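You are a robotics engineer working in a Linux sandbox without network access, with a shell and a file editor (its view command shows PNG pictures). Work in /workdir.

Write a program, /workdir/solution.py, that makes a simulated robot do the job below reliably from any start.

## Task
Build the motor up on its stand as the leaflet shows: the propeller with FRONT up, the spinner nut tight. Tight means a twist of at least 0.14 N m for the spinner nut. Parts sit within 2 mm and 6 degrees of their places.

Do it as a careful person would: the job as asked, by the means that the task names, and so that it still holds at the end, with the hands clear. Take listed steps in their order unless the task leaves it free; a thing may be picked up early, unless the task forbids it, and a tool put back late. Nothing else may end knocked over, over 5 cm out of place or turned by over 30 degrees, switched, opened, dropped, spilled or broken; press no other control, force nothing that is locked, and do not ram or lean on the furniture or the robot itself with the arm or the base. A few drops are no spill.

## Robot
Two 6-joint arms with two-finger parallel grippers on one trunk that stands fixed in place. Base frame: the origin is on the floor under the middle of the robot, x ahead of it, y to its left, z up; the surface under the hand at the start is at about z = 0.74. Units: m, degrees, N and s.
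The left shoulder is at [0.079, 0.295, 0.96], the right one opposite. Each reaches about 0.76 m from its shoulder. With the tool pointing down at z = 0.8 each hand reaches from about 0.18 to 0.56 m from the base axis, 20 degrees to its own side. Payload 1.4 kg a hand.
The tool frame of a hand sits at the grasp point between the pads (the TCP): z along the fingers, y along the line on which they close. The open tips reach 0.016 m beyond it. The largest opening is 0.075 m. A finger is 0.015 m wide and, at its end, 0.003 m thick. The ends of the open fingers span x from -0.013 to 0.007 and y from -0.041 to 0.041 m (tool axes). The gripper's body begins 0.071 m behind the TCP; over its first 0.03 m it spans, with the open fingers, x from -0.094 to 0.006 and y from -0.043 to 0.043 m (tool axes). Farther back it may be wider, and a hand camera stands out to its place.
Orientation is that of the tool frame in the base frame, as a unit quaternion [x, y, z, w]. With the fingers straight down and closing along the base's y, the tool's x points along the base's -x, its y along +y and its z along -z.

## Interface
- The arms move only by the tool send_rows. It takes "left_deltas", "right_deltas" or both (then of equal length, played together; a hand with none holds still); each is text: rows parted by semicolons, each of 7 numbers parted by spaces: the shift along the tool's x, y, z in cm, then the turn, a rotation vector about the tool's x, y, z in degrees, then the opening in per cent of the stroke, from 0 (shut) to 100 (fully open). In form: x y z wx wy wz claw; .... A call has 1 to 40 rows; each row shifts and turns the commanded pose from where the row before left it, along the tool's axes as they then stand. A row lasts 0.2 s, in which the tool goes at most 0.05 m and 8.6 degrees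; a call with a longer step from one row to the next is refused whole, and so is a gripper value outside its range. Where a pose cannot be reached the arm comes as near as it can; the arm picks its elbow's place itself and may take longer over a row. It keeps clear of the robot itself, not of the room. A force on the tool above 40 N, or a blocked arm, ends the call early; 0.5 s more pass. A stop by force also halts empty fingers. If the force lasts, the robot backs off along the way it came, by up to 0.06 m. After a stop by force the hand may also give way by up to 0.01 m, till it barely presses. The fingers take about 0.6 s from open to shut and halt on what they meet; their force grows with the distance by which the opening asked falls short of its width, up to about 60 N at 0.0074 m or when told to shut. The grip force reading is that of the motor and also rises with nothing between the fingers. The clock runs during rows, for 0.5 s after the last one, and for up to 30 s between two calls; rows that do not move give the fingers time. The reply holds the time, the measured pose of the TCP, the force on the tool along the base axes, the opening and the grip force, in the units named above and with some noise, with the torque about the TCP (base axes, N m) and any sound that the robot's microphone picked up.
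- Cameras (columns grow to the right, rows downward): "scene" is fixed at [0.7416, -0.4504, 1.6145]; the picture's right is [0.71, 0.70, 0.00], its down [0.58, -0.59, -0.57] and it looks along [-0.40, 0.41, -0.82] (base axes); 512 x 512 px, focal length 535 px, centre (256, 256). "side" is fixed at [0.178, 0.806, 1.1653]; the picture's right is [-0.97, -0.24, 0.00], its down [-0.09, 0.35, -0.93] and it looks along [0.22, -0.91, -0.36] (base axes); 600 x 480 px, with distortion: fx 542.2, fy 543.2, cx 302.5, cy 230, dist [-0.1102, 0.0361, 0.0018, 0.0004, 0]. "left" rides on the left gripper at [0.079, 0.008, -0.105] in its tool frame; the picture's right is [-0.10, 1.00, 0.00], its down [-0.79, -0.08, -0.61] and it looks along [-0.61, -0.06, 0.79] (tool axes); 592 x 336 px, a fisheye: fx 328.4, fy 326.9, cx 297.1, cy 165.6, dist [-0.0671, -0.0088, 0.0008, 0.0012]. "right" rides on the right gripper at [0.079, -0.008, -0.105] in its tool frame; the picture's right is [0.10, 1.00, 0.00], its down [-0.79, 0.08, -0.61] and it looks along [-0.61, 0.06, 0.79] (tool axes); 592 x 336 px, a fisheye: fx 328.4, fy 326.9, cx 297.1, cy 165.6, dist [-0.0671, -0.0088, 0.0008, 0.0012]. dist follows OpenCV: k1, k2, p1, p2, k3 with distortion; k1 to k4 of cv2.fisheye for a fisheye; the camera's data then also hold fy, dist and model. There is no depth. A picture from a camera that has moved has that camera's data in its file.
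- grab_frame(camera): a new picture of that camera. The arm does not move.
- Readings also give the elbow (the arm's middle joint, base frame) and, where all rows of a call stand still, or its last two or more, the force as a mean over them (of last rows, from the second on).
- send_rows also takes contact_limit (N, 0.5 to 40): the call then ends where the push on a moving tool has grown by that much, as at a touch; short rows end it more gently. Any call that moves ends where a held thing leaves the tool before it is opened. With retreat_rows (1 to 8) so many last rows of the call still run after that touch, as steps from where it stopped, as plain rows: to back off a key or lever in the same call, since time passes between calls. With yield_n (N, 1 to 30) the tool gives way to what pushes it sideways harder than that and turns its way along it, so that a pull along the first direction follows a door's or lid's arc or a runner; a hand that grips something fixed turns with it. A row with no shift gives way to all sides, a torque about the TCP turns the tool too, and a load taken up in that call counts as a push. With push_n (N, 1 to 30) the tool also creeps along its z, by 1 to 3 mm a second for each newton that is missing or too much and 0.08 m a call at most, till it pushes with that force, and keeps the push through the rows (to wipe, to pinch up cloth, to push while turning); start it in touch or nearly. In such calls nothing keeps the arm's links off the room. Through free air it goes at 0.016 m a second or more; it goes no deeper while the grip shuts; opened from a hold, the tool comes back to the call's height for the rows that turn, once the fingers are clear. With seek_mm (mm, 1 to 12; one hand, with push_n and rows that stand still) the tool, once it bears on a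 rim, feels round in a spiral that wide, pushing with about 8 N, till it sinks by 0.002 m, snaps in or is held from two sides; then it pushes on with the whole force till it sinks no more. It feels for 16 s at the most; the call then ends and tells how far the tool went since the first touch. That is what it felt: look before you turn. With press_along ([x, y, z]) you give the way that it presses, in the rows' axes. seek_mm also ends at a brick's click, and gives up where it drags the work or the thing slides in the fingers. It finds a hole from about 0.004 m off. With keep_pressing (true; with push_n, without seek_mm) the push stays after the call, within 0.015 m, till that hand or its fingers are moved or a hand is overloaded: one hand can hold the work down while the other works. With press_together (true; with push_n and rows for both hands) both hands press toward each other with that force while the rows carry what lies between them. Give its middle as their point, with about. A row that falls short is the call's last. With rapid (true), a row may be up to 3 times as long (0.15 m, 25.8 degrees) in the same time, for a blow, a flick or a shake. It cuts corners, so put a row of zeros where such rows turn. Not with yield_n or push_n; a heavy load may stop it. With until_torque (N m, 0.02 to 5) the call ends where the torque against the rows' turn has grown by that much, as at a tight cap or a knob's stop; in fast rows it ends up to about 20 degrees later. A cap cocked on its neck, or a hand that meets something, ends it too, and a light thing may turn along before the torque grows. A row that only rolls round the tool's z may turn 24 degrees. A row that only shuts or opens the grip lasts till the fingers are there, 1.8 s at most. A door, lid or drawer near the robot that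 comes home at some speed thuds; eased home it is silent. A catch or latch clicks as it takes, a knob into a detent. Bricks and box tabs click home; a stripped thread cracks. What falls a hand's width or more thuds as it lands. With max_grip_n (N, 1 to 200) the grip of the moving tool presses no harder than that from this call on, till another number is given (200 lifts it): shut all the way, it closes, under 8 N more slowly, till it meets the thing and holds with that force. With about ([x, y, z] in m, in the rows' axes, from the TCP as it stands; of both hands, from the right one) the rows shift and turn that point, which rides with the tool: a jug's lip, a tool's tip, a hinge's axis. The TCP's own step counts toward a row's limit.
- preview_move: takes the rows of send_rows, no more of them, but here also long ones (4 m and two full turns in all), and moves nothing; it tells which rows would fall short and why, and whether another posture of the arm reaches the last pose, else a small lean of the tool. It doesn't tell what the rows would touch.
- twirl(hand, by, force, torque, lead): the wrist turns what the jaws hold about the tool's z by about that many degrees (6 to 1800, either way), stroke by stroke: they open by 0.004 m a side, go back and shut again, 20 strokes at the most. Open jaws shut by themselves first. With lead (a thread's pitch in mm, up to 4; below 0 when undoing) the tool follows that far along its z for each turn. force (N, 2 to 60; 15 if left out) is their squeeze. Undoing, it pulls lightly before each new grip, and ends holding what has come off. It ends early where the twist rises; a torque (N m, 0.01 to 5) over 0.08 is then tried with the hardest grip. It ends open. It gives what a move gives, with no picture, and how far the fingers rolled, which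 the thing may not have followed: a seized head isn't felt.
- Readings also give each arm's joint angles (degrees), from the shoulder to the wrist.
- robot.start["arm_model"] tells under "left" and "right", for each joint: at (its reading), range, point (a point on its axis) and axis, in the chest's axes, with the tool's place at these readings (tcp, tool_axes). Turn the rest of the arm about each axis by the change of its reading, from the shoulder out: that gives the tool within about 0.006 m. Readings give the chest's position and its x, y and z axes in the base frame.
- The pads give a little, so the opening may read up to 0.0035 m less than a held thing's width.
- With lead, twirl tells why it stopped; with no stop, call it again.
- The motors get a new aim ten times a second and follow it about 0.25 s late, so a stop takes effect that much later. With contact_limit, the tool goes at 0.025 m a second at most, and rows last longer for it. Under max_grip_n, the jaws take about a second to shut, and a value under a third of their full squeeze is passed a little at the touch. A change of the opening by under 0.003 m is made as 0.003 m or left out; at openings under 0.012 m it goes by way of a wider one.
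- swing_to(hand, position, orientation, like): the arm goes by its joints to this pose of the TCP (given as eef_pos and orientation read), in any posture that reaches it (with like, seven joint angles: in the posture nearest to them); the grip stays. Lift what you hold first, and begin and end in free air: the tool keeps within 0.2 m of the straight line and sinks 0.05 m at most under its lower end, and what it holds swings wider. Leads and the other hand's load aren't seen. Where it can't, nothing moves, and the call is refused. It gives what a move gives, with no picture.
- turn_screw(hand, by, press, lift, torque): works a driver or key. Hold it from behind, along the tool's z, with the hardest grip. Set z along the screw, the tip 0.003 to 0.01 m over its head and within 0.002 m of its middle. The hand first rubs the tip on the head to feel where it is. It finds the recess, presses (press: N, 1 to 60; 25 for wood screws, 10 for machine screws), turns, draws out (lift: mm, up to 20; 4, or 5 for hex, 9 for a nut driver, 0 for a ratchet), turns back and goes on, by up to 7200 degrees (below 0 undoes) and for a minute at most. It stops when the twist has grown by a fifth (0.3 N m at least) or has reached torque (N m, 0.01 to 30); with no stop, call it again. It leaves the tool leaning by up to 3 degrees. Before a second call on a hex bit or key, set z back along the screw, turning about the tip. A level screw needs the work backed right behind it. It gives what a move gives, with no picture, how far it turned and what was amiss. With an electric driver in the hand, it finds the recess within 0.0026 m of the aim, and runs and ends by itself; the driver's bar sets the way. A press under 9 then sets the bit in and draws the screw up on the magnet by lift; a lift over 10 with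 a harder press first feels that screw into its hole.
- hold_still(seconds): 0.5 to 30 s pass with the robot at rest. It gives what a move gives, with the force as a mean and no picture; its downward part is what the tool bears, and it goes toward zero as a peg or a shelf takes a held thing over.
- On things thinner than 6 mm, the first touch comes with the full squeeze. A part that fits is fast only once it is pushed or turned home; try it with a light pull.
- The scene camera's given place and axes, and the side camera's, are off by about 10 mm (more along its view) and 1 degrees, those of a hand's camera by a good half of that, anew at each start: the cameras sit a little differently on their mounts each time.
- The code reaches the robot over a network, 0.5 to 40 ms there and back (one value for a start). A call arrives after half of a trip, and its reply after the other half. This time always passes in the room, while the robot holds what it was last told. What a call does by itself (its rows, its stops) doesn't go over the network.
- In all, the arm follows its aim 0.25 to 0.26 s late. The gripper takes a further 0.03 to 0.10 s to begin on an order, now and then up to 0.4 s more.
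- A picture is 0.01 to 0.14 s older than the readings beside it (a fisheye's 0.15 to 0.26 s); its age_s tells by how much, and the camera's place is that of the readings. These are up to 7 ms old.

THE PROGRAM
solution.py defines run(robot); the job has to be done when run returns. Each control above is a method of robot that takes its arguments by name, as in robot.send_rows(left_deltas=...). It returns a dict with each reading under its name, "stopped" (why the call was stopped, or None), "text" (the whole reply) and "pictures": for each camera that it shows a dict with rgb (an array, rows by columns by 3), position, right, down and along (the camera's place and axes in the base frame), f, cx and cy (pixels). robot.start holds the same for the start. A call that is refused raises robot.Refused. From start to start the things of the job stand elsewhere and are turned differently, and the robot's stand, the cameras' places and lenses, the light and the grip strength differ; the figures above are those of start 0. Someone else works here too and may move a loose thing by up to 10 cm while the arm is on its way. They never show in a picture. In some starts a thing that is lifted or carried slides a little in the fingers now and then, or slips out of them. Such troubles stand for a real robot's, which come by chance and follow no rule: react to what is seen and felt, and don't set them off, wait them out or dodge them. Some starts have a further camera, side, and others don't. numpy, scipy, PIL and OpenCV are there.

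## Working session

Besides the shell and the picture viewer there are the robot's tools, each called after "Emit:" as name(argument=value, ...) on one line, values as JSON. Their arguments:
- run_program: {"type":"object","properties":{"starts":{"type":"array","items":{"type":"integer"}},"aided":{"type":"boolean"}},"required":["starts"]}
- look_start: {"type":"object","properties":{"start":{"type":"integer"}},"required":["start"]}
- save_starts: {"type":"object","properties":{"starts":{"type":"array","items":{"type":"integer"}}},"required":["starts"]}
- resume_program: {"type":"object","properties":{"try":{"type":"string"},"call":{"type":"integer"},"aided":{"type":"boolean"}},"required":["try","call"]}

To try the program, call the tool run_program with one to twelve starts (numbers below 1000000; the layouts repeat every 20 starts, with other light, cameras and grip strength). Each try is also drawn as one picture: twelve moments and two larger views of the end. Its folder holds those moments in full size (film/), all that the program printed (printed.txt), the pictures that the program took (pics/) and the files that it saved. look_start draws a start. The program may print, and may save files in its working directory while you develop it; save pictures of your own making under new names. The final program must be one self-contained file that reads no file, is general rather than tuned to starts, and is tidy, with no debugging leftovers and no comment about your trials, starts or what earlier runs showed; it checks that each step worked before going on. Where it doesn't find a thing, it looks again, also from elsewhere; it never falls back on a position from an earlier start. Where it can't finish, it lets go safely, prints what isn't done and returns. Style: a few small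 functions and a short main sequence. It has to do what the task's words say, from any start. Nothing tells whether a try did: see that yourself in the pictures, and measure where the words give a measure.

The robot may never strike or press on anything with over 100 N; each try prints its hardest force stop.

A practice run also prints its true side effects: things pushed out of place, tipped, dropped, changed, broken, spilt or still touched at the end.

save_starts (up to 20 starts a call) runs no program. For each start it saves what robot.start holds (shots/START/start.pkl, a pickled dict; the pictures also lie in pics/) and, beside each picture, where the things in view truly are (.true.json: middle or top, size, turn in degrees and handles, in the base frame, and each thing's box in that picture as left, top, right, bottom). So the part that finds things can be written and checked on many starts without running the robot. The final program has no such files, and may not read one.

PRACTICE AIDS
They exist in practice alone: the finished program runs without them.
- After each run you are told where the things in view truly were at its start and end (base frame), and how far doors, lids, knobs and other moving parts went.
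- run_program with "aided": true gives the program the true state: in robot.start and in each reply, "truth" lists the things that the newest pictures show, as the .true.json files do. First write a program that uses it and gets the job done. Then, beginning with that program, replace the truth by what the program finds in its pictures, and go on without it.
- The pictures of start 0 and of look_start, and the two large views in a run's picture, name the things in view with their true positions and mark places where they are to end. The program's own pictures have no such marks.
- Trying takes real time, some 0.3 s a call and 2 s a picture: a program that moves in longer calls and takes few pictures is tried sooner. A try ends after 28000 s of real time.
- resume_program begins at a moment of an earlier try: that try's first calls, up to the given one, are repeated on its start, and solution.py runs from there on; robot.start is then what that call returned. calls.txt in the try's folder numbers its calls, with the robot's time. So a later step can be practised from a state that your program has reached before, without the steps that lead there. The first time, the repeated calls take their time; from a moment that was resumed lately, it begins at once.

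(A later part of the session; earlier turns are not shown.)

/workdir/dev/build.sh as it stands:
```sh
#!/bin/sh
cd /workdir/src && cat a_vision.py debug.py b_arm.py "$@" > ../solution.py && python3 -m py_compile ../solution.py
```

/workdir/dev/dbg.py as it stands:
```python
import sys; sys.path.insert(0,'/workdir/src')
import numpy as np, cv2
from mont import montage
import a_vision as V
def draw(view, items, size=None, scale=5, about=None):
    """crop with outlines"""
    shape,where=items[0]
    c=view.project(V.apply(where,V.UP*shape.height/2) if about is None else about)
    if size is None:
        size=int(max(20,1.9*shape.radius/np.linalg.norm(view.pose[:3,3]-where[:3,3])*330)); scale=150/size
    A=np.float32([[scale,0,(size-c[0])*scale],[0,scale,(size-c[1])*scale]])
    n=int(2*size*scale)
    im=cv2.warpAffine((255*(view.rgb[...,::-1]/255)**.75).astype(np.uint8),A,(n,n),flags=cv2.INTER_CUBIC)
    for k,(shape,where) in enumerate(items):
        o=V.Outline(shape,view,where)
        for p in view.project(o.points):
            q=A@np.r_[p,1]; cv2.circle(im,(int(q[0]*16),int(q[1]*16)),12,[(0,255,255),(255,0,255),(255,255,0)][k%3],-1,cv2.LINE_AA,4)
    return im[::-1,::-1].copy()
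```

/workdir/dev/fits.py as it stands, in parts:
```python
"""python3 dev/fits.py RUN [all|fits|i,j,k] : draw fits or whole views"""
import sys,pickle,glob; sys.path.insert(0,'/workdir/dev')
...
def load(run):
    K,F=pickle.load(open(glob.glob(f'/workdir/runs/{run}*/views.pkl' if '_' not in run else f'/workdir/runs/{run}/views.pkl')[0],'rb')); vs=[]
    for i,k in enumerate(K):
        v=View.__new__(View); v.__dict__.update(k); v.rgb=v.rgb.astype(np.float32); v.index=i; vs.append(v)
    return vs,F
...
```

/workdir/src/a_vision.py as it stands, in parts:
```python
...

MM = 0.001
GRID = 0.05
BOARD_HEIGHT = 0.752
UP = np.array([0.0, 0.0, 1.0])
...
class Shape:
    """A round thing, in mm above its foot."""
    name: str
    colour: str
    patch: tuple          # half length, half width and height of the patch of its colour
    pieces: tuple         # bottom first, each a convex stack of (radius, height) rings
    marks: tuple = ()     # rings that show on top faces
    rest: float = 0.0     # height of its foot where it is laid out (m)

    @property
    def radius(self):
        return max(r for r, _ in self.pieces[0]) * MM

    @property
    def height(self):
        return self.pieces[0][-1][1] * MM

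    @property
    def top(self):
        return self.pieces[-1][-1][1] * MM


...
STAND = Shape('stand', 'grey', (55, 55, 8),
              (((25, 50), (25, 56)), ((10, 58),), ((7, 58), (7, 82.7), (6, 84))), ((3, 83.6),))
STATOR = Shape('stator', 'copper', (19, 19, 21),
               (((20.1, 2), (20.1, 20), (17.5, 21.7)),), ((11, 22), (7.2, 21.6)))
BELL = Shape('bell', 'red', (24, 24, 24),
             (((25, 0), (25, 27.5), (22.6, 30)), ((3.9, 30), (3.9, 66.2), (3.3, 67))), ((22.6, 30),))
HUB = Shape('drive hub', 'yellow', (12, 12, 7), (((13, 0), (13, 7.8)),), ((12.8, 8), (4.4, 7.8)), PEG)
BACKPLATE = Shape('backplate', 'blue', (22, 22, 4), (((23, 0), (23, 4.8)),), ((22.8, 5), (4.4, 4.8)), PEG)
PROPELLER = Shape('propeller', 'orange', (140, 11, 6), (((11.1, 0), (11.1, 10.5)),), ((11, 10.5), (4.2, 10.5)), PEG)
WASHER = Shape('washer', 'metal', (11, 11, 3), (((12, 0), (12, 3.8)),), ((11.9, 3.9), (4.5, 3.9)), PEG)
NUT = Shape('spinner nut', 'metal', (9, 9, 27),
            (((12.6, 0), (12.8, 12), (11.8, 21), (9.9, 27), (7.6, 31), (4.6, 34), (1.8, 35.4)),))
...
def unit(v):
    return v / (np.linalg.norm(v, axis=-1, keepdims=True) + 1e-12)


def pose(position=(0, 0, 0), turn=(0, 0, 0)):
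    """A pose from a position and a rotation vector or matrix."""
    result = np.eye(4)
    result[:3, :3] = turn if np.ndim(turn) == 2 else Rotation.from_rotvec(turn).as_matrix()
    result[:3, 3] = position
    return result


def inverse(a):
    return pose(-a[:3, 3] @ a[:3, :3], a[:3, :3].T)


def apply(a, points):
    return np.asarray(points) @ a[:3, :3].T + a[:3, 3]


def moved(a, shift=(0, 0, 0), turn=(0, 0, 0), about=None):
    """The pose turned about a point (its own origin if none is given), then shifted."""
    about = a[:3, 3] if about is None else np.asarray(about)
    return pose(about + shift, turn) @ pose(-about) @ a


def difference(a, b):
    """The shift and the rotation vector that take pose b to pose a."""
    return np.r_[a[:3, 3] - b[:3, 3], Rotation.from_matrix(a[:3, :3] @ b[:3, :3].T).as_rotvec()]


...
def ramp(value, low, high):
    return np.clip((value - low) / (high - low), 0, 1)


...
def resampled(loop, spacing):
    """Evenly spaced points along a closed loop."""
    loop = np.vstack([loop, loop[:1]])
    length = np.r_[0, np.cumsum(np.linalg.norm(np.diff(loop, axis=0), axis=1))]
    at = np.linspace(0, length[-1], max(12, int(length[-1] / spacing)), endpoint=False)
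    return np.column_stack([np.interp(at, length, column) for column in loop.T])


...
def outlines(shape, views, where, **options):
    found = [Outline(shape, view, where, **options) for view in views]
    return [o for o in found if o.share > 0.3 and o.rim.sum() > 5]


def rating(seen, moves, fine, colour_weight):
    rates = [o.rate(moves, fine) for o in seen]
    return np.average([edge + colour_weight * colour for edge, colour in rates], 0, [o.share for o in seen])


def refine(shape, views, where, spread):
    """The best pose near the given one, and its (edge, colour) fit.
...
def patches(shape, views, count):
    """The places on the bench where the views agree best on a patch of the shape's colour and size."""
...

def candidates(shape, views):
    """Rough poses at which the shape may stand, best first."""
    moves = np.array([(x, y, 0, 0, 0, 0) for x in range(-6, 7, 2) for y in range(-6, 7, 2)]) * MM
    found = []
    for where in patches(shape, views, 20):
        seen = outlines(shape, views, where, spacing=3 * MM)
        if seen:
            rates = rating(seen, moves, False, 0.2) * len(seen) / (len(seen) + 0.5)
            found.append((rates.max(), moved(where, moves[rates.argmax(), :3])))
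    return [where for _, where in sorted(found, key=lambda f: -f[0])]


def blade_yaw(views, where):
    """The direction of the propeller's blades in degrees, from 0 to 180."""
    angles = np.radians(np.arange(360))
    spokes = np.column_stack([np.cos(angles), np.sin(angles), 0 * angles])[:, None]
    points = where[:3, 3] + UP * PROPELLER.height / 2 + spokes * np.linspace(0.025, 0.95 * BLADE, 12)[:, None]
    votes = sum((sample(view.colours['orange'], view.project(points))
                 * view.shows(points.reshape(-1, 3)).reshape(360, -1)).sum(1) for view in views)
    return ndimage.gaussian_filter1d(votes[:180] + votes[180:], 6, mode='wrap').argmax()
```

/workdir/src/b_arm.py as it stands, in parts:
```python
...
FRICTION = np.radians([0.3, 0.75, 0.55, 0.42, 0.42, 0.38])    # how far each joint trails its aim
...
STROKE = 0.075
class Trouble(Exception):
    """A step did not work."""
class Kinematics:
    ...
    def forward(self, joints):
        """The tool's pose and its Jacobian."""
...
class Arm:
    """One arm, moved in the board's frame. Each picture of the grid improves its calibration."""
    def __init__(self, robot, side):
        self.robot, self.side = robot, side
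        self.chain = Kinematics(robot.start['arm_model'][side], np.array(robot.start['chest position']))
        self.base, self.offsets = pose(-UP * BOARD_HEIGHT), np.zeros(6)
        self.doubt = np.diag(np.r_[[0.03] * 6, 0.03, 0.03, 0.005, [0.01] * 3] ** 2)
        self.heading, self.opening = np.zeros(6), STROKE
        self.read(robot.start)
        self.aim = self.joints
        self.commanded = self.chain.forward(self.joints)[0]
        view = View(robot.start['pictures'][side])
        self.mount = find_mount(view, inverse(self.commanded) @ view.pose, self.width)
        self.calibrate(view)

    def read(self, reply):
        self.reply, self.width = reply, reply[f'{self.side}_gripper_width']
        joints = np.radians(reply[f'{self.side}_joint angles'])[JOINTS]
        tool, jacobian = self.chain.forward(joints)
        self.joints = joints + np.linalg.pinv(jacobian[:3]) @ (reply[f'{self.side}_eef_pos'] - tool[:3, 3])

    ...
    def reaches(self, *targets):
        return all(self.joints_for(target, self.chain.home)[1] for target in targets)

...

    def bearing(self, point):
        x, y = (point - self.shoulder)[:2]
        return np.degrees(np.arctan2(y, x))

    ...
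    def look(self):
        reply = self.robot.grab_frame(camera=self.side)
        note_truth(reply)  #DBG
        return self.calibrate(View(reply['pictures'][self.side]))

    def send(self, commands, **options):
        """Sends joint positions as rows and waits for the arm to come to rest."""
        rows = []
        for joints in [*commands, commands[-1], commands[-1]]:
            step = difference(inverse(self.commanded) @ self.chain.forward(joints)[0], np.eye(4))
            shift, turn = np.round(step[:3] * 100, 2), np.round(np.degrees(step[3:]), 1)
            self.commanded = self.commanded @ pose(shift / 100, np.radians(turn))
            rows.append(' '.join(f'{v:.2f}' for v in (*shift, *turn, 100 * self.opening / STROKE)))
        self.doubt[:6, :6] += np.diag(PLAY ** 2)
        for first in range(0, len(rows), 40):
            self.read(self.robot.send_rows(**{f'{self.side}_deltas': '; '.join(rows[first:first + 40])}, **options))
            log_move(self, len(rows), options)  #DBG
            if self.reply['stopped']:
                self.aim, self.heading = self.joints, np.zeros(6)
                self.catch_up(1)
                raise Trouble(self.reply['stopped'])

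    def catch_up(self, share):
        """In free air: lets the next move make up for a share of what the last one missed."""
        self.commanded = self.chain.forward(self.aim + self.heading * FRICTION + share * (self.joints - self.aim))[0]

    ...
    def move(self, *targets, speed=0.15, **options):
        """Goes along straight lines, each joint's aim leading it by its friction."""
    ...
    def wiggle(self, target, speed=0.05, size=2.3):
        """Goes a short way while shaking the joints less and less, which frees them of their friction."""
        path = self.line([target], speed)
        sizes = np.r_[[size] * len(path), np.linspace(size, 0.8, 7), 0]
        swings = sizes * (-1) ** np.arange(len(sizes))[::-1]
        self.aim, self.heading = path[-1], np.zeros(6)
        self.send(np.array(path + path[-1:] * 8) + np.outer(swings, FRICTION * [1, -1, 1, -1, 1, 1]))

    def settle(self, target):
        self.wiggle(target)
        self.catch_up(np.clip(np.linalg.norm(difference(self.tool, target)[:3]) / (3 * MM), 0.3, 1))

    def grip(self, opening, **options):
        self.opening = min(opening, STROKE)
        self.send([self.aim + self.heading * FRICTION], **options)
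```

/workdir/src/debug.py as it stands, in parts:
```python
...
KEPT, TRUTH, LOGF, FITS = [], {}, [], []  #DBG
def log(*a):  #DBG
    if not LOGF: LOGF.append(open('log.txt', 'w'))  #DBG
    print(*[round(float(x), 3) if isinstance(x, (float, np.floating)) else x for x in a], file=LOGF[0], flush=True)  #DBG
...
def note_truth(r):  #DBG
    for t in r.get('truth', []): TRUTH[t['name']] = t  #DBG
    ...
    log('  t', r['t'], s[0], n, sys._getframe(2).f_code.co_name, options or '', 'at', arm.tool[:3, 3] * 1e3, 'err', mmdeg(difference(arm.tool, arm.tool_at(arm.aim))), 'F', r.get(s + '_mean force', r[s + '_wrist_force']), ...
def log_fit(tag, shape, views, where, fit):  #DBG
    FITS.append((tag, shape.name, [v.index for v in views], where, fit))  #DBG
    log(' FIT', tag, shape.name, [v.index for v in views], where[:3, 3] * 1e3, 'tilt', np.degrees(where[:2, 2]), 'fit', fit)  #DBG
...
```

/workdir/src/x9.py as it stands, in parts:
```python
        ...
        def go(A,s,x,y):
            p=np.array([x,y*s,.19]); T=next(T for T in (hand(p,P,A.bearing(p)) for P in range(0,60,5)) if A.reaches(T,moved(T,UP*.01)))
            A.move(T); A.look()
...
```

View /workdir/view/a.png

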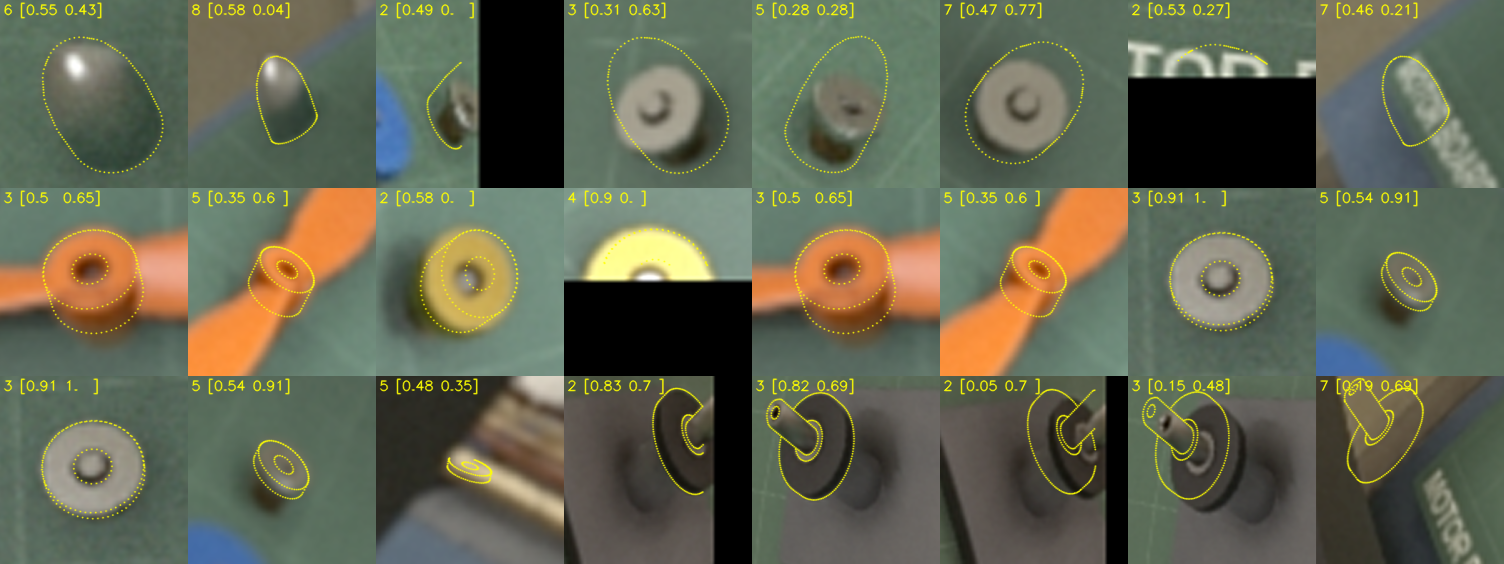

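```bash
cd /workdir && python3 - <<'E'
s=open('src/a_vision.py').read()
a=s.index('def candidates('); b=s.index('def blade_yaw')
s=s[:a]+'''def merit(fit, count):
    """How good an (edge, colour) fit over so many views is."""
    return (fit[0] + 0.2 * fit[1]) * ramp(fit[1], 0.0, 0.08) * count / (count + 0.5)


def find(shape, views, taken):
    """Where the views show a thing standing on the bench, away from the places taken. None if they don't."""
    steps = np.arange(-3 - shape.patch[1] // 6, 4 + shape.patch[1] // 6) * 2 * MM
    moves = np.array([(x, y, 0, 0, 0, 0) for x in steps for y in steps])
    rough = []
    for where in patches(shape, views, 20):
        seen = outlines(shape, views, where, spacing=3 * MM)
        if seen and all(np.linalg.norm((where - other)[:2, 3]) > 0.02 for other in taken):
            rates = rating(seen, moves, False, 0.2)
            rough.append((rates.max(), len(seen), moved(where, moves[rates.argmax(), :3])))
    best, found = 0.3, None
    for _, count, where in sorted(rough, key=lambda r: -r[0])[:4]:
        where, fit = refine(shape, views, where, (3, 0, 0))
        if merit(fit, count) > best:
            best, found = merit(fit, count), where
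            log_fit('find', shape, [o.view for o in outlines(shape, views, where)], where, fit)  #DBG
    return found


'''+s[b:]
s=s.replace("\nMM = 0.001\n","\nlog_fit = lambda *a: None  #DBG\nMM = 0.001\n")
open('src/a_vision.py','w').write(s)

s=open('src/debug.py').read()
s=s[:s.index('def log_fit')]+'''NAMES = {'stand': 'motor stand', 'stator': 'wound stator', 'bell': 'motor bell', 'drive hub': 'drive hub', 'backplate': 'spinner backplate', 'propeller': 'large propeller', 'washer': 'propeller washer', 'spinner nut': 'spinner nut'}  #DBG
ARMS = []  #DBG
def true_place(shape):  #DBG
    if NAMES[shape.name] not in TRUTH or 'motor board' not in TRUTH: return None  #DBG
    t, b = TRUTH[NAMES[shape.name]], np.array(TRUTH['motor board']['centre'][:2])  #DBG
    drift = (ARMS[0].tool - ARMS[0].chain.forward(ARMS[0].joints)[0])[:2, 3]  #DBG
    return np.r_[np.array(t['centre'][:2]) + np.round((b + drift) / GRID) * GRID - b, t['foot_top_z'][0] - .752], t['tilt'], t['yaw']  #DBG
def log_fit(tag, shape, views, where, fit):  #DBG
    FITS.append((tag, shape.name, [v.index for v in views], where, fit))  #DBG
    t = true_place(shape)  #DBG
    log(' FIT', tag, shape.name, [v.index for v in views], (where[:3, 3] * 1e3).round(1), 'tilt', np.degrees(where[:2, 2]).round(), 'fit', fit, *(('ERR', ((where[:3, 3] - t[0]) * 1e3).round(1), 'true tilt', t[1], 'yaw', t[2]) if t else ()))  #DBG
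def dump():  #DBG
    for k in KEPT: k['rgb'] = cv2.imencode('.png', k['rgb'])[1]  #DBG
    pickle.dump((KEPT, FITS), open('views.pkl', 'wb'))  #DBG
'''
open('src/debug.py','w').write(s)

s=open('dev/fits.py').read()
s=s.replace("v.rgb=v.rgb.astype(np.float32)","v.rgb=(v.rgb if v.rgb.ndim==3 else cv2.imdecode(v.rgb,1)).astype(np.float32)")
open('dev/fits.py','w').write(s)

s=open('src/b_arm.py').read()
s=s.replace('''        for joints in [*commands, commands[-1], commands[-1]]:
            step = difference(inverse(self.commanded) @ self.chain.forward(joints)[0], np.eye(4))
''','''        for joints in [*commands, commands[-1], commands[-1]]:
            step = difference(inverse(self.commanded) @ self.chain.forward(joints)[0], np.eye(4))
            step /= max(1, np.linalg.norm(step[:3]) / 0.049, np.linalg.norm(step[3:]) / np.radians(8.4))
''')
s=s.replace("        self.robot, self.side = robot, side\n","        self.robot, self.side = robot, side\n        ARMS.append(self)  #DBG\n")
s=s.replace('''    def settle(self, target):
        self.wiggle(target)
        self.catch_up(np.clip(np.linalg.norm(difference(self.tool, target)[:3]) / (3 * MM), 0.3, 1))
''','''    def settle(self, target, tries=1):
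        """Goes a short way through free air, as exactly as it can."""
        for _ in range(tries):
            self.wiggle(target)
            miss = difference(self.tool, target)[:3]
            self.catch_up(np.clip(np.linalg.norm(miss) / (3 * MM), 0.3, 1))
            if np.abs(miss).max() < 0.8 * MM:
                break
''')
s=s.replace('''        self.opening = min(opening, STROKE)
        self.send([self.aim + self.heading * FRICTION], **options)
''','''        """Opens or shuts the fingers and waits until they are there or press on something."""
        self.opening = min(opening, STROKE)
        for _ in range(3):
            self.send([self.aim + self.heading * FRICTION], **options)
            if abs(self.width - self.opening) < 2 * MM or (not opening and self.reply[f'{self.side}_finger_force'] > 10):
                break
''')
s=s.replace('''    def bearing(self, point):''','''    @property
    def drift(self):
        """How far the tool is from where the robot reads it."""
        return (self.tool - self.chain.forward(self.joints)[0])[:3, 3]

    @property
    def twist(self):
        return self.reply[f'{self.side}_ft_torque'][2]

    def bearing(self, point):''')
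open('src/b_arm.py','w').write(s)
E
cat > src/c_job.py <<'E'


# ---------------------------------------------------------------- the hands

TIP = np.array([0.001, 0.0, 0.016])
TRAVEL_HEIGHT = 0.19
BEAM = (0.195, 0.142)    # front and top of the robot's own crossbeam


def hand(point, pitch, yaw):
    """The tool's pose with the fingertips at a point, pointing down and by pitch degrees toward yaw."""
    turn = Rotation.from_euler('yz', [180 - pitch, yaw], degrees=True).as_matrix()
    return pose(point - turn @ TIP, turn)


def steepest(arm, point, yaw, pitch=0):
    """The pose at a point with the least pitch that the arm can reach."""
    while pitch < 50 and not arm.reaches(hand(point + UP * 0.01, pitch, yaw)):
        pitch += 5
    return hand(point, pitch, yaw)


def overhead(arm, point):
    return steepest(arm, np.r_[point[:2], TRAVEL_HEIGHT], arm.bearing(point))


def backed(tool, distance):
    return tool @ pose(-UP * distance)


def raised(tool, height):
    """The pose with its fingertips at least that high."""
    return moved(tool, UP * max(0, height - apply(tool, TIP)[2]))


def travel(arm, target):
    """Takes an empty hand to a pose, over the top of everything."""
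    arm.move(*(overhead(arm, apply(end, TIP)) for end in (arm.tool, target)), target, speed=0.2)


def hand_points(opening):
    """Points on the fingers, the gripper's body and its camera, in the tool's axes."""
    edge = resampled(np.array([(7, 3, 16), (-6, 3, 16), (-38, 14, -29), (-60, 21, -45), (-98, 25, -57),
                               (-98, 25, -90), (7, 25, -90), (7, 25, -55), (7, 13.5, -25)]) * MM, 6 * MM)
    finger = np.vstack([edge, edge * [1, 0, 1]]) + [0, opening / 2, 0]
    camera = (np.array(list(np.ndindex(3, 3, 3))) * 18 + [70, -18, -135]) * MM
    return np.vstack([finger, finger * [1, -1, 1], camera])


def clearance(points, posts):
    """How far points keep from the robot's beam and from upright cylinders (x, y, radius, top)."""
    beside = np.linalg.norm(points[:, None, :2] - posts[:, :2], axis=2) - posts[:, 2]
    return min(np.maximum(beside, points[:, 2:] - posts[:, 3]).min(), (points[:, ::2] - BEAM).max(1).min())


def facing(where, yaw):
    """The pose turned about its own z so that its x points toward yaw."""
    side = unit(np.cross(where[:3, 2], [np.cos(np.radians(yaw)), np.sin(np.radians(yaw)), 0]))
    return pose(where[:3, 3], np.column_stack([np.cross(side, where[:3, 2]), side, where[:3, 2]]))


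def inspect(arm, point):
    """Two close pictures of a point, from different sides."""
    arm.opening, views = STROKE, []
    for turn in (-25, 25):
        arm.move(backed(steepest(arm, point, arm.bearing(point) + turn, 15), 0.06))
        views.append(arm.look())
    return views


# ---------------------------------------------------------------- the bench

class Bench:
    """The arms, the stand's axis and where the loose parts were last seen."""

    def __init__(self, robot):
        self.arms = self.left, self.right = Arm(robot, 'left'), Arm(robot, 'right')
        self.places, self.axis, self.blades, self.busy = {}, None, None, None

    def park(self, arm):
        travel(arm, overhead(arm, arm.shoulder * [1, 1.15, 0] + [0.25, 0, 0]))

    def use(self, arm):
        """Makes room for this arm."""
        if self.busy not in (arm, None):
            self.park(self.busy)
        self.busy = arm
        return arm

    def nearest(self, point):
        return sorted(self.arms, key=lambda arm: np.linalg.norm(arm.shoulder - point))

    def agree(self):
        """Lets both arms count the grid's lines from the same one."""
        for arm in self.arms:
            self.park(arm)
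            arm.look()
        self.right.base[:2, 3] += np.round((self.left.drift - self.right.drift)[:2] / GRID) * GRID

    def survey(self, shapes):
        """Looks over the whole bench for these things, from new places as long as one is missing."""
        views = []
        for shift in ((0, 0), (0.06, 0.07), (-0.05, -0.1)):
            for arm, side in zip(self.arms, (1, -1)):
                self.use(arm).opening = 0
                for x, y in np.array([(0.33, 0.1), (0.45, 0.1), (0.46, 0.34), (0.33, 0.34)]) + shift:
                    travel(arm, overhead(arm, np.array([x, y * side, 0])))
                    views.append(arm.look())
            for shape in shapes:
                self.places.pop(shape, None)
            for shape in shapes:
                where = find(shape, views, self.places.values())
                if where is not None:
                    self.places[shape] = where
            missing = [shape.name for shape in shapes if shape not in self.places]
            if not missing:
                return
        raise Trouble('not found: ' + ', '.join(missing))

    def locate(self, shape):
        """Takes a close look at a loose part, and searches anew if it is no longer there."""
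        for _ in range(4):
            point = apply(self.places[shape], UP * shape.top)
            arm = self.use(self.nearest(point)[0])
            travel(arm, overhead(arm, point))
            views = inspect(arm, point)
            where, fit = refine(shape, views, self.places[shape], (3, 0, 0))
            log_fit('locate', shape, views, where, fit)  #DBG
            leaning, better = refine(shape, views, where, (4, 5, 12))
            log_fit('leaning', shape, views, leaning, better)  #DBG
            if better[0] > fit[0] + 0.12:
                where, fit = leaning, better
            if merit(fit, 2) > 0.35:
                self.places[shape] = facing(where, blade_yaw(views, where)) if shape is PROPELLER else where
                return views
            self.survey(list(self.places))
        raise Trouble(f'no clear sight of the {shape.name}')

    def posts(self, but):
        """What stands in a hand's way, as upright cylinders."""
        posts = [(*self.axis[:2], 0.075, 0.012), (*self.axis[:2], 0.025, 0.126)]
        for shape, where in self.places.items():
            if shape is not but:
                posts += [(*apply(where, UP * z * MM)[:2], r * MM, where[2, 3] + z * MM)
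                          for piece in shape.pieces for r, z in piece]
        return np.array(posts)


# ---------------------------------------------------------------- putting parts on

@dataclass(frozen=True)
class Step:
    shape: Shape
    grip: float     # height of the fingertips above the part's foot
    entry: float    # height of its foot as it meets the post or shaft
    seat: float     # and when it is home


STEPS = [Step(shape, *np.array(heights) * MM) for shape, *heights in (
    (STATOR, 6, 84, 58), (BELL, 10, 82, 59), (HUB, 1.5, 125, 89), (BACKPLATE, -2, 125, 97),
    (PROPELLER, 2, 125, 102), (WASHER, -1.5, 125, 113), (NUT, 4.5, 126, 125))]


def yaw_on_stand(bench, arm, shape):
    """The blades are to point away from the robot, which leaves both sides free, and lie between the fingers."""
    if shape is PROPELLER:
        x, y, _ = bench.axis - (bench.left.shoulder + bench.right.shoulder) / 2
        return np.degrees(np.arctan2(y, x))
    return bench.blades if shape is WASHER else arm.bearing(bench.axis)


def choose_grip(bench, step):
    """The arm, the hand's pitch and the yaw to take a part with: in reach, and clear of its neighbours."""
    where, posts = bench.places[step.shape], bench.posts(step.shape)
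    points = hand_points(min(STROKE, 2 * step.shape.radius + 0.024))
    for arm in bench.nearest(where[:3, 3]):
        bearing, options = arm.bearing(where[:3, 3]), []
        yaws = bearing + np.arange(-105, 106, 15)
        if step.shape is PROPELLER:
            yaws = np.degrees(np.arctan2(where[1, 0], where[0, 0])) + np.array([-180, 0, 180])
        for pitch in (15, 22, 30, 38, 45):
            above = bench.axis + UP * (step.entry + step.grip + 0.02)
            if arm.reaches(hand(above, pitch, yaw_on_stand(bench, arm, step.shape))):
                for yaw in yaws:
                    tool = facing(where, yaw) @ hand(UP * step.grip, pitch, 0)
                    room = min(clearance(apply(tool, points), posts), 0.015)
                    options.append((pitch + abs(yaw - bearing) / 4 - room * 4000, pitch, yaw, tool))
        for _, pitch, yaw, tool in sorted(options, key=lambda option: option[0]):
            if arm.reaches(tool, moved(tool, UP * 0.04)):
                log('GRIP', step.shape.name, arm.side, pitch, yaw, bearing, 'room', clearance(apply(tool, points), posts))  #DBG
                return arm, pitch, yaw
    raise Trouble(f'the {step.shape.name} is out of reach')


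def pick(bench, step):
    """Takes a part. Returns the arm and the part's pose in its tool's frame."""
    shape = step.shape
    bench.locate(shape)
    arm, pitch, yaw = choose_grip(bench, step)
    where, grip = facing(bench.places[shape], yaw), hand(UP * step.grip, pitch, 0)
    if arm is not bench.busy:
        travel(bench.use(arm), overhead(arm, where[:3, 3]))
    arm.opening = min(STROKE, 2 * shape.radius + 0.024)
    ready = where @ hand(UP * (shape.height + 0.012), pitch, 0)
    arm.move(raised(ready, 0.1), ready)
    arm.settle(ready)
    view = arm.look()
    where, fit = refine(shape, [view], where, (2, 0, 0))
    log_fit('ready', shape, [view], where, fit)  #DBG
    if merit(fit, 1) < 0.25:
        raise Trouble(f'the {shape.name} has moved')
    arm.settle(where @ grip, tries=4)
    arm.grip(0, max_grip_n=30)
    if abs(arm.width - 2 * shape.radius) > 4 * MM:
        raise Trouble(f'the fingers missed the {shape.name}')
    view = arm.look()
    where, fit = refine(shape, [view], where, (1.5, 0, 0))
    log_fit('gripped', shape, [view], where, fit)  #DBG
    log('held', (inverse(arm.tool) @ where)[:3, 3] * 1e3, arm.width * 1e3)  #DBG
    return arm, inverse(arm.tool) @ where


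def land(arm, held, goal):
    """Hovers until the shoulder alone would bring the part to its goal, then lowers it by that one joint."""
    for attempt in range(8):
        swing = arm.chain.forward(arm.joints)[1][:, 1]
        way = swing[:3] + np.cross(swing[3:], arm.tool[:3, :3] @ held[:3, 3])
        arm.settle(moved(goal, way / way[2] * 0.004) @ inverse(held))
        if attempt == 0:
            arm.look()
        miss = (arm.tool @ held - goal)[:3, 3]
        if np.linalg.norm(miss - way / way[2] * miss[2]) < 0.5 * MM:
            break
    log('land tries', attempt)  #DBG
    arm.heading = np.eye(6)[1]
    path = arm.aim + np.outer(np.linspace(0, 0.012, 8) / -way[2], arm.heading)
    arm.aim = path[-1]
    arm.send(path + arm.heading * FRICTION)


def put_on(bench, step, arm, held):
    """Carries a held part to the stand, slides it down to its seat and lets go."""
    def at(height):
        return facing(pose(bench.axis + UP * height), yaw_on_stand(bench, arm, step.shape))

    def height():
        return (arm.tool @ held)[2, 3]

    arm.move(moved(arm.tool, UP * 0.025), speed=0.03)
    arm.move(moved(arm.tool, UP * (0.155 - height())), at(0.155) @ inverse(held), at(step.entry + 0.02) @ inverse(held))
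    arm.settle(at(step.entry + 0.012) @ inverse(held))
    view = arm.look()
    log_fit('assumed', step.shape, [view], *refine(step.shape, [view], arm.tool @ held, (0, 0, 0)))  #DBG
    log_fit('carried', step.shape, [view], *refine(step.shape, [view], arm.tool @ held, (1.5, 1.5, 3)))  #DBG
    land(arm, held, at(step.entry))
    log('ENTERED', step.shape.name, (step.entry - height()) * 1e3)  #DBG
    for size in (2.3, 3, 4, 5):
        if height() > max(step.entry - 0.004, step.seat + 0.002):
            arm.wiggle(at(step.entry - 0.008) @ inverse(held), size=size)
            log('ENTERED wiggle', (step.entry - height()) * 1e3)  #DBG
    for push in (0.008, 0.02):
        arm.wiggle(at(step.seat - push) @ inverse(held), speed=0.02, size=1.8)
        log('DOWN', (height() - step.seat) * 1e3)  #DBG
        if height() < step.seat + 0.0025:
            break
    else:
        raise Trouble(f'the {step.shape.name} does not go on')
    arm.wiggle(arm.tool, size=1)
    arm.grip(2 * step.shape.radius + 0.016)
    arm.move(moved(arm.tool, UP * 0.03), speed=0.05)
    arm.move(raised(arm.tool, 0.17))


def is_seated(bench, arm, shape, seat):
    """Whether close pictures show the part on the stand at this height. They also update the axis."""
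    views = inspect(arm, bench.axis + UP * max(seat + shape.top, 0.11))
    where, fit = refine(shape, views, pose(bench.axis + UP * seat), (2, 2, 0))
    log_fit('seated', shape, views, where, fit)  #DBG
    log('SEAT', shape.name, (where[:3, 3] - bench.axis - UP * seat) * 1e3)  #DBG
    if merit(fit, 2) < 0.25 or abs(where[2, 3] - seat) > 2.5 * MM:
        return False
    if shape is PROPELLER:
        bench.blades = (blade_yaw(views, where) + 90) % 180 - 90
    bench.axis[:2] += (where[:2, 3] - bench.axis[:2]) * 0.5
    return True


def fit_part(bench, step):
    arm, held = pick(bench, step)
    put_on(bench, step, arm, held)
    if not is_seated(bench, arm, step.shape, step.seat):
        raise Trouble(f'the {step.shape.name} is not seated')


# ---------------------------------------------------------------- tightening the nut

THREAD, NUT_HOME = 1.25 * MM, 0.117


def hold_bell(bench, arm, yaw):
    """Grips the bell from the side, under the blades, since the rotor would turn with the nut."""
    grip = hand(bench.axis + UP * 0.069, 70, yaw)
    away = -unit(grip[:3, 2] * [1, 1, 0])
    arm.opening = STROKE
    travel(arm, hand(bench.axis + away * 0.12 + UP * 0.17, 30, yaw))
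    arm.move(hand(bench.axis + away * 0.08 + UP * 0.11, 55, yaw))
    arm.look()
    arm.move(backed(grip, 0.045))
    arm.settle(backed(grip, 0.04))
    view = arm.look()
    where, fit = refine(BELL, [view], pose(bench.axis + UP * STEPS[1].seat), (3, 2, 0))
    log_fit('hold', BELL, [view], where, fit)  #DBG
    grip = moved(grip, (where[:3, 3] - bench.axis) * [1, 1, 0] - away * 0.003)
    arm.settle(grip, tries=3)
    arm.grip(0, max_grip_n=40)
    view = arm.look()  #DBG
    log_fit('held', BELL, [view], *refine(BELL, [view], where, (3, 2, 0)))  #DBG
    if abs(arm.width - 2 * BELL.radius) > 4 * MM:
        raise Trouble('the fingers missed the bell')


def leave_bell(arm):
    arm.grip(STROKE)
    arm.move(backed(arm.tool, 0.06), speed=0.05)
    arm.move(raised(backed(arm.tool, 0.02), 0.17))


def arc(bench, height, yaws):
    """Poses of the hand that turns the nut. It leans back to keep clear of the hand on the bell."""
    return [facing(pose(bench.axis + UP * height), yaw) @ hand(np.array([0.001, 0, 0.0065]), 40, 0) for yaw in yaws]


def tighten(bench):
    turner, holder = bench.nearest(bench.axis)
    side = 1 if turner is bench.left else -1
    hold_bell(bench, bench.use(holder), bench.blades + 90 * side)
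    height = STEPS[-1].seat
    yaws = [yaw for yaw in bench.blades - 85 * side + np.arange(40, -41, -10)
            if turner.reaches(*arc(bench, height + 0.005, [yaw]))]
    log('YAWS', yaws)  #DBG
    turner.opening = 0.04
    start = arc(bench, height, [np.mean(yaws)])[0]
    travel(turner, backed(start, 0.09))
    turner.move(backed(start, 0.03))
    turner.settle(backed(start, 0.025))
    turner.look()
    turner.settle(start, tries=2)
    turner.grip(0.034)
    turner.move(*arc(bench, height, yaws[len(yaws) // 2::-1]))
    for stroke in range(60):
        if stroke % 6 == 0:
            view = turner.look()
            log_fit('stroke', NUT, [view], *refine(NUT, [view], pose(bench.axis + UP * height), (0.5, 2, 0)))  #DBG
            turner.settle(arc(bench, height, yaws)[0], tries=2)
        turner.grip(0, max_grip_n=30)
        try:
            turner.move(*arc(bench, height - 0.002, yaws), until_torque=0.15)
        except Trouble:
            pass
        holder.read(turner.reply)
        log('TWIST', stroke, turner.twist, holder.twist, holder.width * 1e3, turner.width * 1e3, turner.reply['stopped'])  #DBG
        tight = min(turner.twist, (turner.twist - holder.twist) / 2) > 0.2
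        turner.grip(0.034)
        if tight:
            break
        height = max(NUT_HOME, height - THREAD * np.ptp(yaws) / 360)
        now = np.degrees(np.arctan2(turner.tool[1, 2], turner.tool[0, 2]))
        turner.move(*arc(bench, height, np.linspace(now, yaws[0], 9)))
    else:
        raise Trouble('the nut does not get tight')
    leave_bell(holder)
    bench.use(turner)
    turner.move(raised(turner.tool, 0.17), speed=0.05)
    if not is_seated(bench, turner, NUT, NUT_HOME):
        raise Trouble('the nut is not home')


def run(robot):
    note_truth(robot.start)  #DBG
    bench = Bench(robot)
    try:
        bench.agree()
        bench.survey([STAND] + [step.shape for step in STEPS])
        bench.axis = bench.places.pop(STAND)[:3, 3]
        for step in STEPS:
            fit_part(bench, step)
            del bench.places[step.shape]
        tighten(bench)
        bench.use(None)
        print('Done.')
    except Trouble as trouble:
        print('Not done:', trouble)
        log('TROUBLE', trouble)  #DBG
        bench.busy.look()  #DBG
    finally:  #DBG
        dump()  #DBG
E
dev/build.sh c_job.py
```

```text
(no output)
```

Emit:
run_program(starts=[0,1,11], aided=true)

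```text
start 0: the program ran to its end; ended at 420 s after 206 calls; force stops 0; side effects: none; picture: runs/019_start0/film.png
truly, at the start (base frame, m): wound stator middle [0.404, 0.335, 0.763], turned -24.0 degrees; motor bell middle [0.52, 0.202, 0.785], turned -134.0 degrees; drive hub middle [0.328, 0.125, 0.768], turned -90.0 degrees; spinner backplate middle [0.328, -0.255, 0.766], turned -90.0 degrees; large propeller middle [0.453, -0.3, 0.769], turned -90.0 degrees; propeller washer middle [0.328, -0.335, 0.766], turned -90.0 degrees; spinner nut middle [0.443, 0.265, 0.77], turned -90.0 degrees; motor stand middle [0.368, -0.065, 0.794], turned -90.0 degrees; motor board middle [0.358, -0.065, 0.755], turned -90.0 degrees; motor leaflet middle [0.675, -0.104, 0.873], turned -96.0 degrees
truly, at the end (base frame, m): wound stator middle [0.368, -0.065, 0.821], turned -81.0 degrees; motor bell middle [0.368, -0.065, 0.844], turned -175.0 degrees; drive hub middle [0.369, -0.065, 0.845], turned -91.0 degrees; spinner backplate middle [0.368, -0.065, 0.851], turned -107.0 degrees; large propeller middle [0.368, -0.065, 0.859], turned 169.0 degrees; propeller washer middle [0.369, -0.065, 0.867], turned -50.0 degrees; spinner nut middle [0.361, 0.288, 0.77], turned -76.0 degrees; small propeller middle [0.479, 0.27, 0.532], turned -90.0 degrees; tailplane middle [0.584, 0.24, 0.516], turned -90.0 degrees; motor stand middle [0.368, -0.065, 0.794], turned -90.0 degrees; motor board middle [0.358, -0.065, 0.755], turned -90.0 degrees; lower wing middle [0.663, 0.231, 0.518], turned -90.0 degrees; trailing edge strip middle [0.58, -0.578, 0.755], turned 6.0 degrees; motor leaflet middle [0.675, -0.104, 0.873], turned -96.0 degrees;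 top spar middle [0.583, -0.63, 0.756], turned 0.0 degrees
Not done: the spinner nut has moved

start 1: the program ran to its end; ended at 124 s after 51 calls; force stops 0; side effects: motor stator is still touched; picture: runs/019_start1/film.png
truly, at the start (base frame, m): wound stator middle [0.523, 0.344, 0.763], turned 13.0 degrees; motor bell middle [0.604, 0.054, 0.785], turned -163.0 degrees; drive hub middle [0.428, 0.125, 0.768], turned -90.0 degrees; spinner backplate middle [0.428, -0.255, 0.766], turned -90.0 degrees; large propeller middle [0.553, -0.3, 0.769], turned -90.0 degrees; propeller washer middle [0.428, -0.335, 0.766], turned -90.0 degrees; spinner nut middle [0.543, 0.265, 0.77], turned -90.0 degrees; motor stand middle [0.468, -0.065, 0.794], turned -90.0 degrees; motor board middle [0.458, -0.065, 0.755], turned -90.0 degrees
truly, at the end (base frame, m): wound stator middle [0.482, -0.078, 0.846], turned -30.0 degrees; motor bell middle [0.604, 0.054, 0.785], turned -163.0 degrees; drive hub middle [0.428, 0.125, 0.767], turned -90.0 degrees; spinner backplate middle [0.428, -0.255, 0.765], turned -90.0 degrees; large propeller middle [0.553, -0.3, 0.768], turned -90.0 degrees; propeller washer middle [0.428, -0.335, 0.765], turned -90.0 degrees; spinner nut middle [0.543, 0.265, 0.769], turned -90.0 degrees; motor stand middle [0.468, -0.065, 0.793], turned -90.0 degrees; motor board middle [0.458, -0.065, 0.755], turned -90.0 degrees; motor leaflet middle [0.77, 0.057, 0.873], turned -85.0 degrees; biplane board middle [0.628, -0.065, 0.514], turned -90.0 degrees
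Not done: the stator does not go on

start 11: the program ran to its end; ended at 199 s after 80 calls; force stops 0; side effects: motor stator is still touched; motor stator does not stay where it was left; picture: runs/019_start11/film.png
truly, at the start (base frame, m): wound stator middle [0.587, 0.383, 0.763], turned -104.0 degrees; motor bell middle [0.552, 0.266, 0.785], turned 165.0 degrees; drive hub middle [0.428, 0.275, 0.768], turned -90.0 degrees; spinner backplate middle [0.428, -0.105, 0.766], turned -90.0 degrees; large propeller middle [0.553, -0.15, 0.769], turned -90.0 degrees; propeller washer middle [0.428, -0.185, 0.766], turned -90.0 degrees; spinner nut middle [0.532, 0.446, 0.77], turned -23.0 degrees; motor stand middle [0.468, 0.085, 0.794], turned -90.0 degrees; motor board middle [0.458, 0.085, 0.755], turned -90.0 degrees; trailing edge strip middle [0.68, -0.428, 0.755], turned 6.0 degrees; top spar middle [0.683, -0.48, 0.756], turned 0.0 degrees
truly, at the end (base frame, m): wound stator middle [0.492, 0.071, 0.841], turned -150.0 degrees; motor bell middle [0.552, 0.266, 0.785], turned 165.0 degrees; drive hub middle [0.428, 0.275, 0.767], turned -90.0 degrees; spinner backplate middle [0.428, -0.105, 0.765], turned -90.0 degrees; large propeller middle [0.553, -0.15, 0.768], turned -90.0 degrees; propeller washer middle [0.428, -0.185, 0.765], turned -90.0 degrees; spinner nut middle [0.532, 0.446, 0.769], turned -23.0 degrees; motor stand middle [0.468, 0.085, 0.793], turned -90.0 degrees; motor board middle [0.458, 0.085, 0.755], turned -90.0 degrees; motor leaflet middle [0.786, 0.126, 0.873], turned -98.0 degrees; trailing edge strip middle [0.68, -0.428, 0.755], turned 6.0 degrees; top spar middle [0.683, -0.48, 0.756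], turned 0.0 degrees; leading edge dowel middle [0.683, -0.514, 0.756], turned 0.0 degrees
Not done: the stator does not go on
```

```bash
cd /workdir; for r in runs/019*; do echo $r; grep -v "^  \(view\|grid\|t \)\|FIT find\|FIT leaning\|FIT assumed" $r/log.txt | cut -c1-170 | sed 's/  */ /g' | head -40; done
```

```text
runs/019_start0
 FIT locate stator [12, 13] [396. 350.2 0. ] tilt [0. 0.] fit [0.58 0.51] ERR [0. 0.2 0. ] true tilt 0 yaw -24.0
GRIP stator left 15 6.047 6.047 room 0.022
 FIT ready stator [14] [396.1 350.2 0. ] tilt [0. 0.] fit [0.58 0.47] ERR [0.1 0.2 0. ] true tilt 0 yaw -24.0
 FIT gripped stator [15] [396.2 350.1 0. ] tilt [0. 0.] fit [0.62 0.18] ERR [0.2 0.1 0. ] true tilt 0 yaw -24.0
held [ 3.79 -0.2 22.4 ] 39.8
 FIT carried stator [16] [359.4 -47.6 89.4] tilt [ 0. -2.] fit [0.6 0.08] ERR [ 1.4 -0.6 -1.6] true tilt 1 yaw -81.0
land tries 1
ENTERED stator 5.833
DOWN 0.119
 FIT seated stator [18, 19] [360.7 -50.1 56.5] tilt [0. 0.] fit [0.49 0.56] ERR [ 0.7 -0.1 -1.5] true tilt 0 yaw -81.0
SEAT stator [ 0.43 -0.14 -1.55]
 FIT locate bell [20, 21] [512.4 217.3 0. ] tilt [0. 0.] fit [0.78 0.53] ERR [0.4 0.3 0. ] true tilt 0 yaw -134.0
GRIP bell left 15 -12.353 -12.353 room 0.054
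 FIT ready bell [22] [512.3 217.3 0. ] tilt [0. 0.] fit [0.78 0.41] ERR [0.3 0.3 0. ] true tilt 0 yaw -134.0
 FIT gripped bell [23] [512.4 217.3 0. ] tilt [0. 0.] fit [0.82 0.35] ERR [0.4 0.3 0. ] true tilt 0 yaw -134.0
held [ 3.36 -0.05 25.56] 49.6
 FIT carried bell [24] [356.8 -45.8 85.5] tilt [ 1. -2.] fit [0.73 0.42] ERR [-0.2 1.2 0.5] true tilt 1 yaw -175.0
land tries 1
ENTERED bell 5.281
DOWN 0.088
 FIT seated bell [26, 27] [360.7 -49.7 58. ] tilt [0. 0.] fit [0.76 0.73] ERR [ 0.7 0.3 -1. ] true tilt 0 yaw -175.0
SEAT bell [ 0.19 0.27 -1.02]
 FIT locate drive hub [28, 29] [320.1 140.2 12. ] tilt [0. 0.] fit [0.9 0.97] ERR [ 0.1 0.2 -0. ] true tilt 0 yaw -90.0
GRIP drive hub left 15 -49.35 -34.35 room 0.02
 FIT ready drive hub [30] [320. 140.3 12. ] tilt [0. 0.] fit [0.9 0.89] ERR [ 0. 0.3 -0. ] true tilt 0 yaw -90.0
 FIT gripped drive hub [31] [320.4 140.3 12. ] tilt [0. 0.] fit [0.87 0.68] ERR [ 0.4 0.3 -0. ] true tilt 0 yaw -90.0
held [ 2.19 0.1 17.9 ] 24.8
 FIT carried drive hub [32] [363.9 -53.2 132. ] tilt [-1. 1.] fit [0.79 0.97] ERR [ 2.9 -3.2 -3. ] true tilt 0 yaw -91.0
land tries 0
ENTERED drive hub 4.928
DOWN 0.416
 FIT seated drive hub [34, 35] [361. -50.3 87.9] tilt [0. 0.] fit [0.58 0.68] ERR [ 1. -0.3 -1.1] true tilt 0 yaw -91.0
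SEAT drive hub [ 0.45 -0.44 -1.12]
 FIT locate backplate [36, 37] [ 319.9 -239.8 12. ] tilt [0. 0.] fit [0.86 1. ] ERR [-0.1 0.2 -0. ] true tilt 0 yaw -90.0
GRIP backplate right 15 55.101 10.101 room 0.03
 FIT ready backplate [38] [ 320.1 -240. 12. ] tilt [0. 0.] fit [0.83 1. ] ERR [ 0.1 0. -0. ] true tilt 0 yaw -90.0
 FIT gripped backplate [39] [ 321.6 -239.7 12. ] tilt [0. 0.] fit [0.71 0.98] ERR [0.6 1.3 1. ] true tilt 3 yaw -90.0
held [-1.22 -0.32 14.12] 44.5
 FIT carried backplate [40] [360.8 -49.4 134.4] tilt [-3. 2.] fit [0.84 1. ] ERR [1.8 1.6 0.4] true tilt 3 yaw -108.0
land tries 2
runs/019_start1
 FIT locate stator [12, 13] [515.1 359.2 0. ] tilt [0. 0.] fit [0.52 0.49] ERR [0.1 0.2 0. ] true tilt 0 yaw 13.0
GRIP stator left 22 5.423 5.423 room 0.027
 FIT ready stator [14] [515.2 359.2 0. ] tilt [0. 0.] fit [0.49 0.36] ERR [0.2 0.2 0. ] true tilt 0 yaw 13.0
 FIT gripped stator [15] [515.3 359.3 0. ] tilt [0. 0.] fit [0.48 0.18] ERR [0.3 0.3 0. ] true tilt 0 yaw 13.0
held [ 4.1 -0.02 21.6 ] 40.2
 FIT carried stator [16] [458.6 -46.8 84.2] tilt [ 2. -2.] fit [0.62 0.12] ERR [ 1.6 -0.8 -0.8] true tilt 2 yaw -31.0
land tries 1
ENTERED stator 0.696
ENTERED wiggle 0.013
ENTERED wiggle 0.088
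ENTERED wiggle 0.256
ENTERED wiggle 0.201
DOWN 23.95
DOWN 23.034
TROUBLE the stator does not go on
runs/019_start11
 FIT locate stator [12, 13] [578.8 398.6 0. ] tilt [0. 0.] fit [0.28 0.2 ] ERR [ 3.8 -66.4 0. ] true tilt 0 yaw -103.0
 FIT locate stator [22, 23] [575.6 464.9 0. ] tilt [0. 0.] fit [0.56 0.38] ERR [ 0.6 -0.1 0. ] true tilt 0 yaw -103.0
GRIP stator left 22 15.288 15.288 room 0.092
 FIT ready stator [24] [575.7 465. 0. ] tilt [0. 0.] fit [0.49 0.34] ERR [ 0.7 -0. 0. ] true tilt 0 yaw -103.0
 FIT gripped stator [25] [575.7 465. 0. ] tilt [0. 0.] fit [0.42 0.13] ERR [ 0.7 -0. 0. ] true tilt 0 yaw -103.0
held [ 3.77 -0.02 22.33] 40.0
 FIT carried stator [26] [460.2 103.4 86.9] tilt [ 3. -1.] fit [0.63 0.13] ERR [ 1.2 -0.6 -0.1] true tilt 1 yaw -145.0
land tries 7
ENTERED stator 0.05
ENTERED wiggle -0.231
ENTERED wiggle -0.345
ENTERED wiggle -0.437
ENTERED wiggle -0.25
DOWN 24.829
DOWN 19.086
TROUBLE the stator does not go on
```

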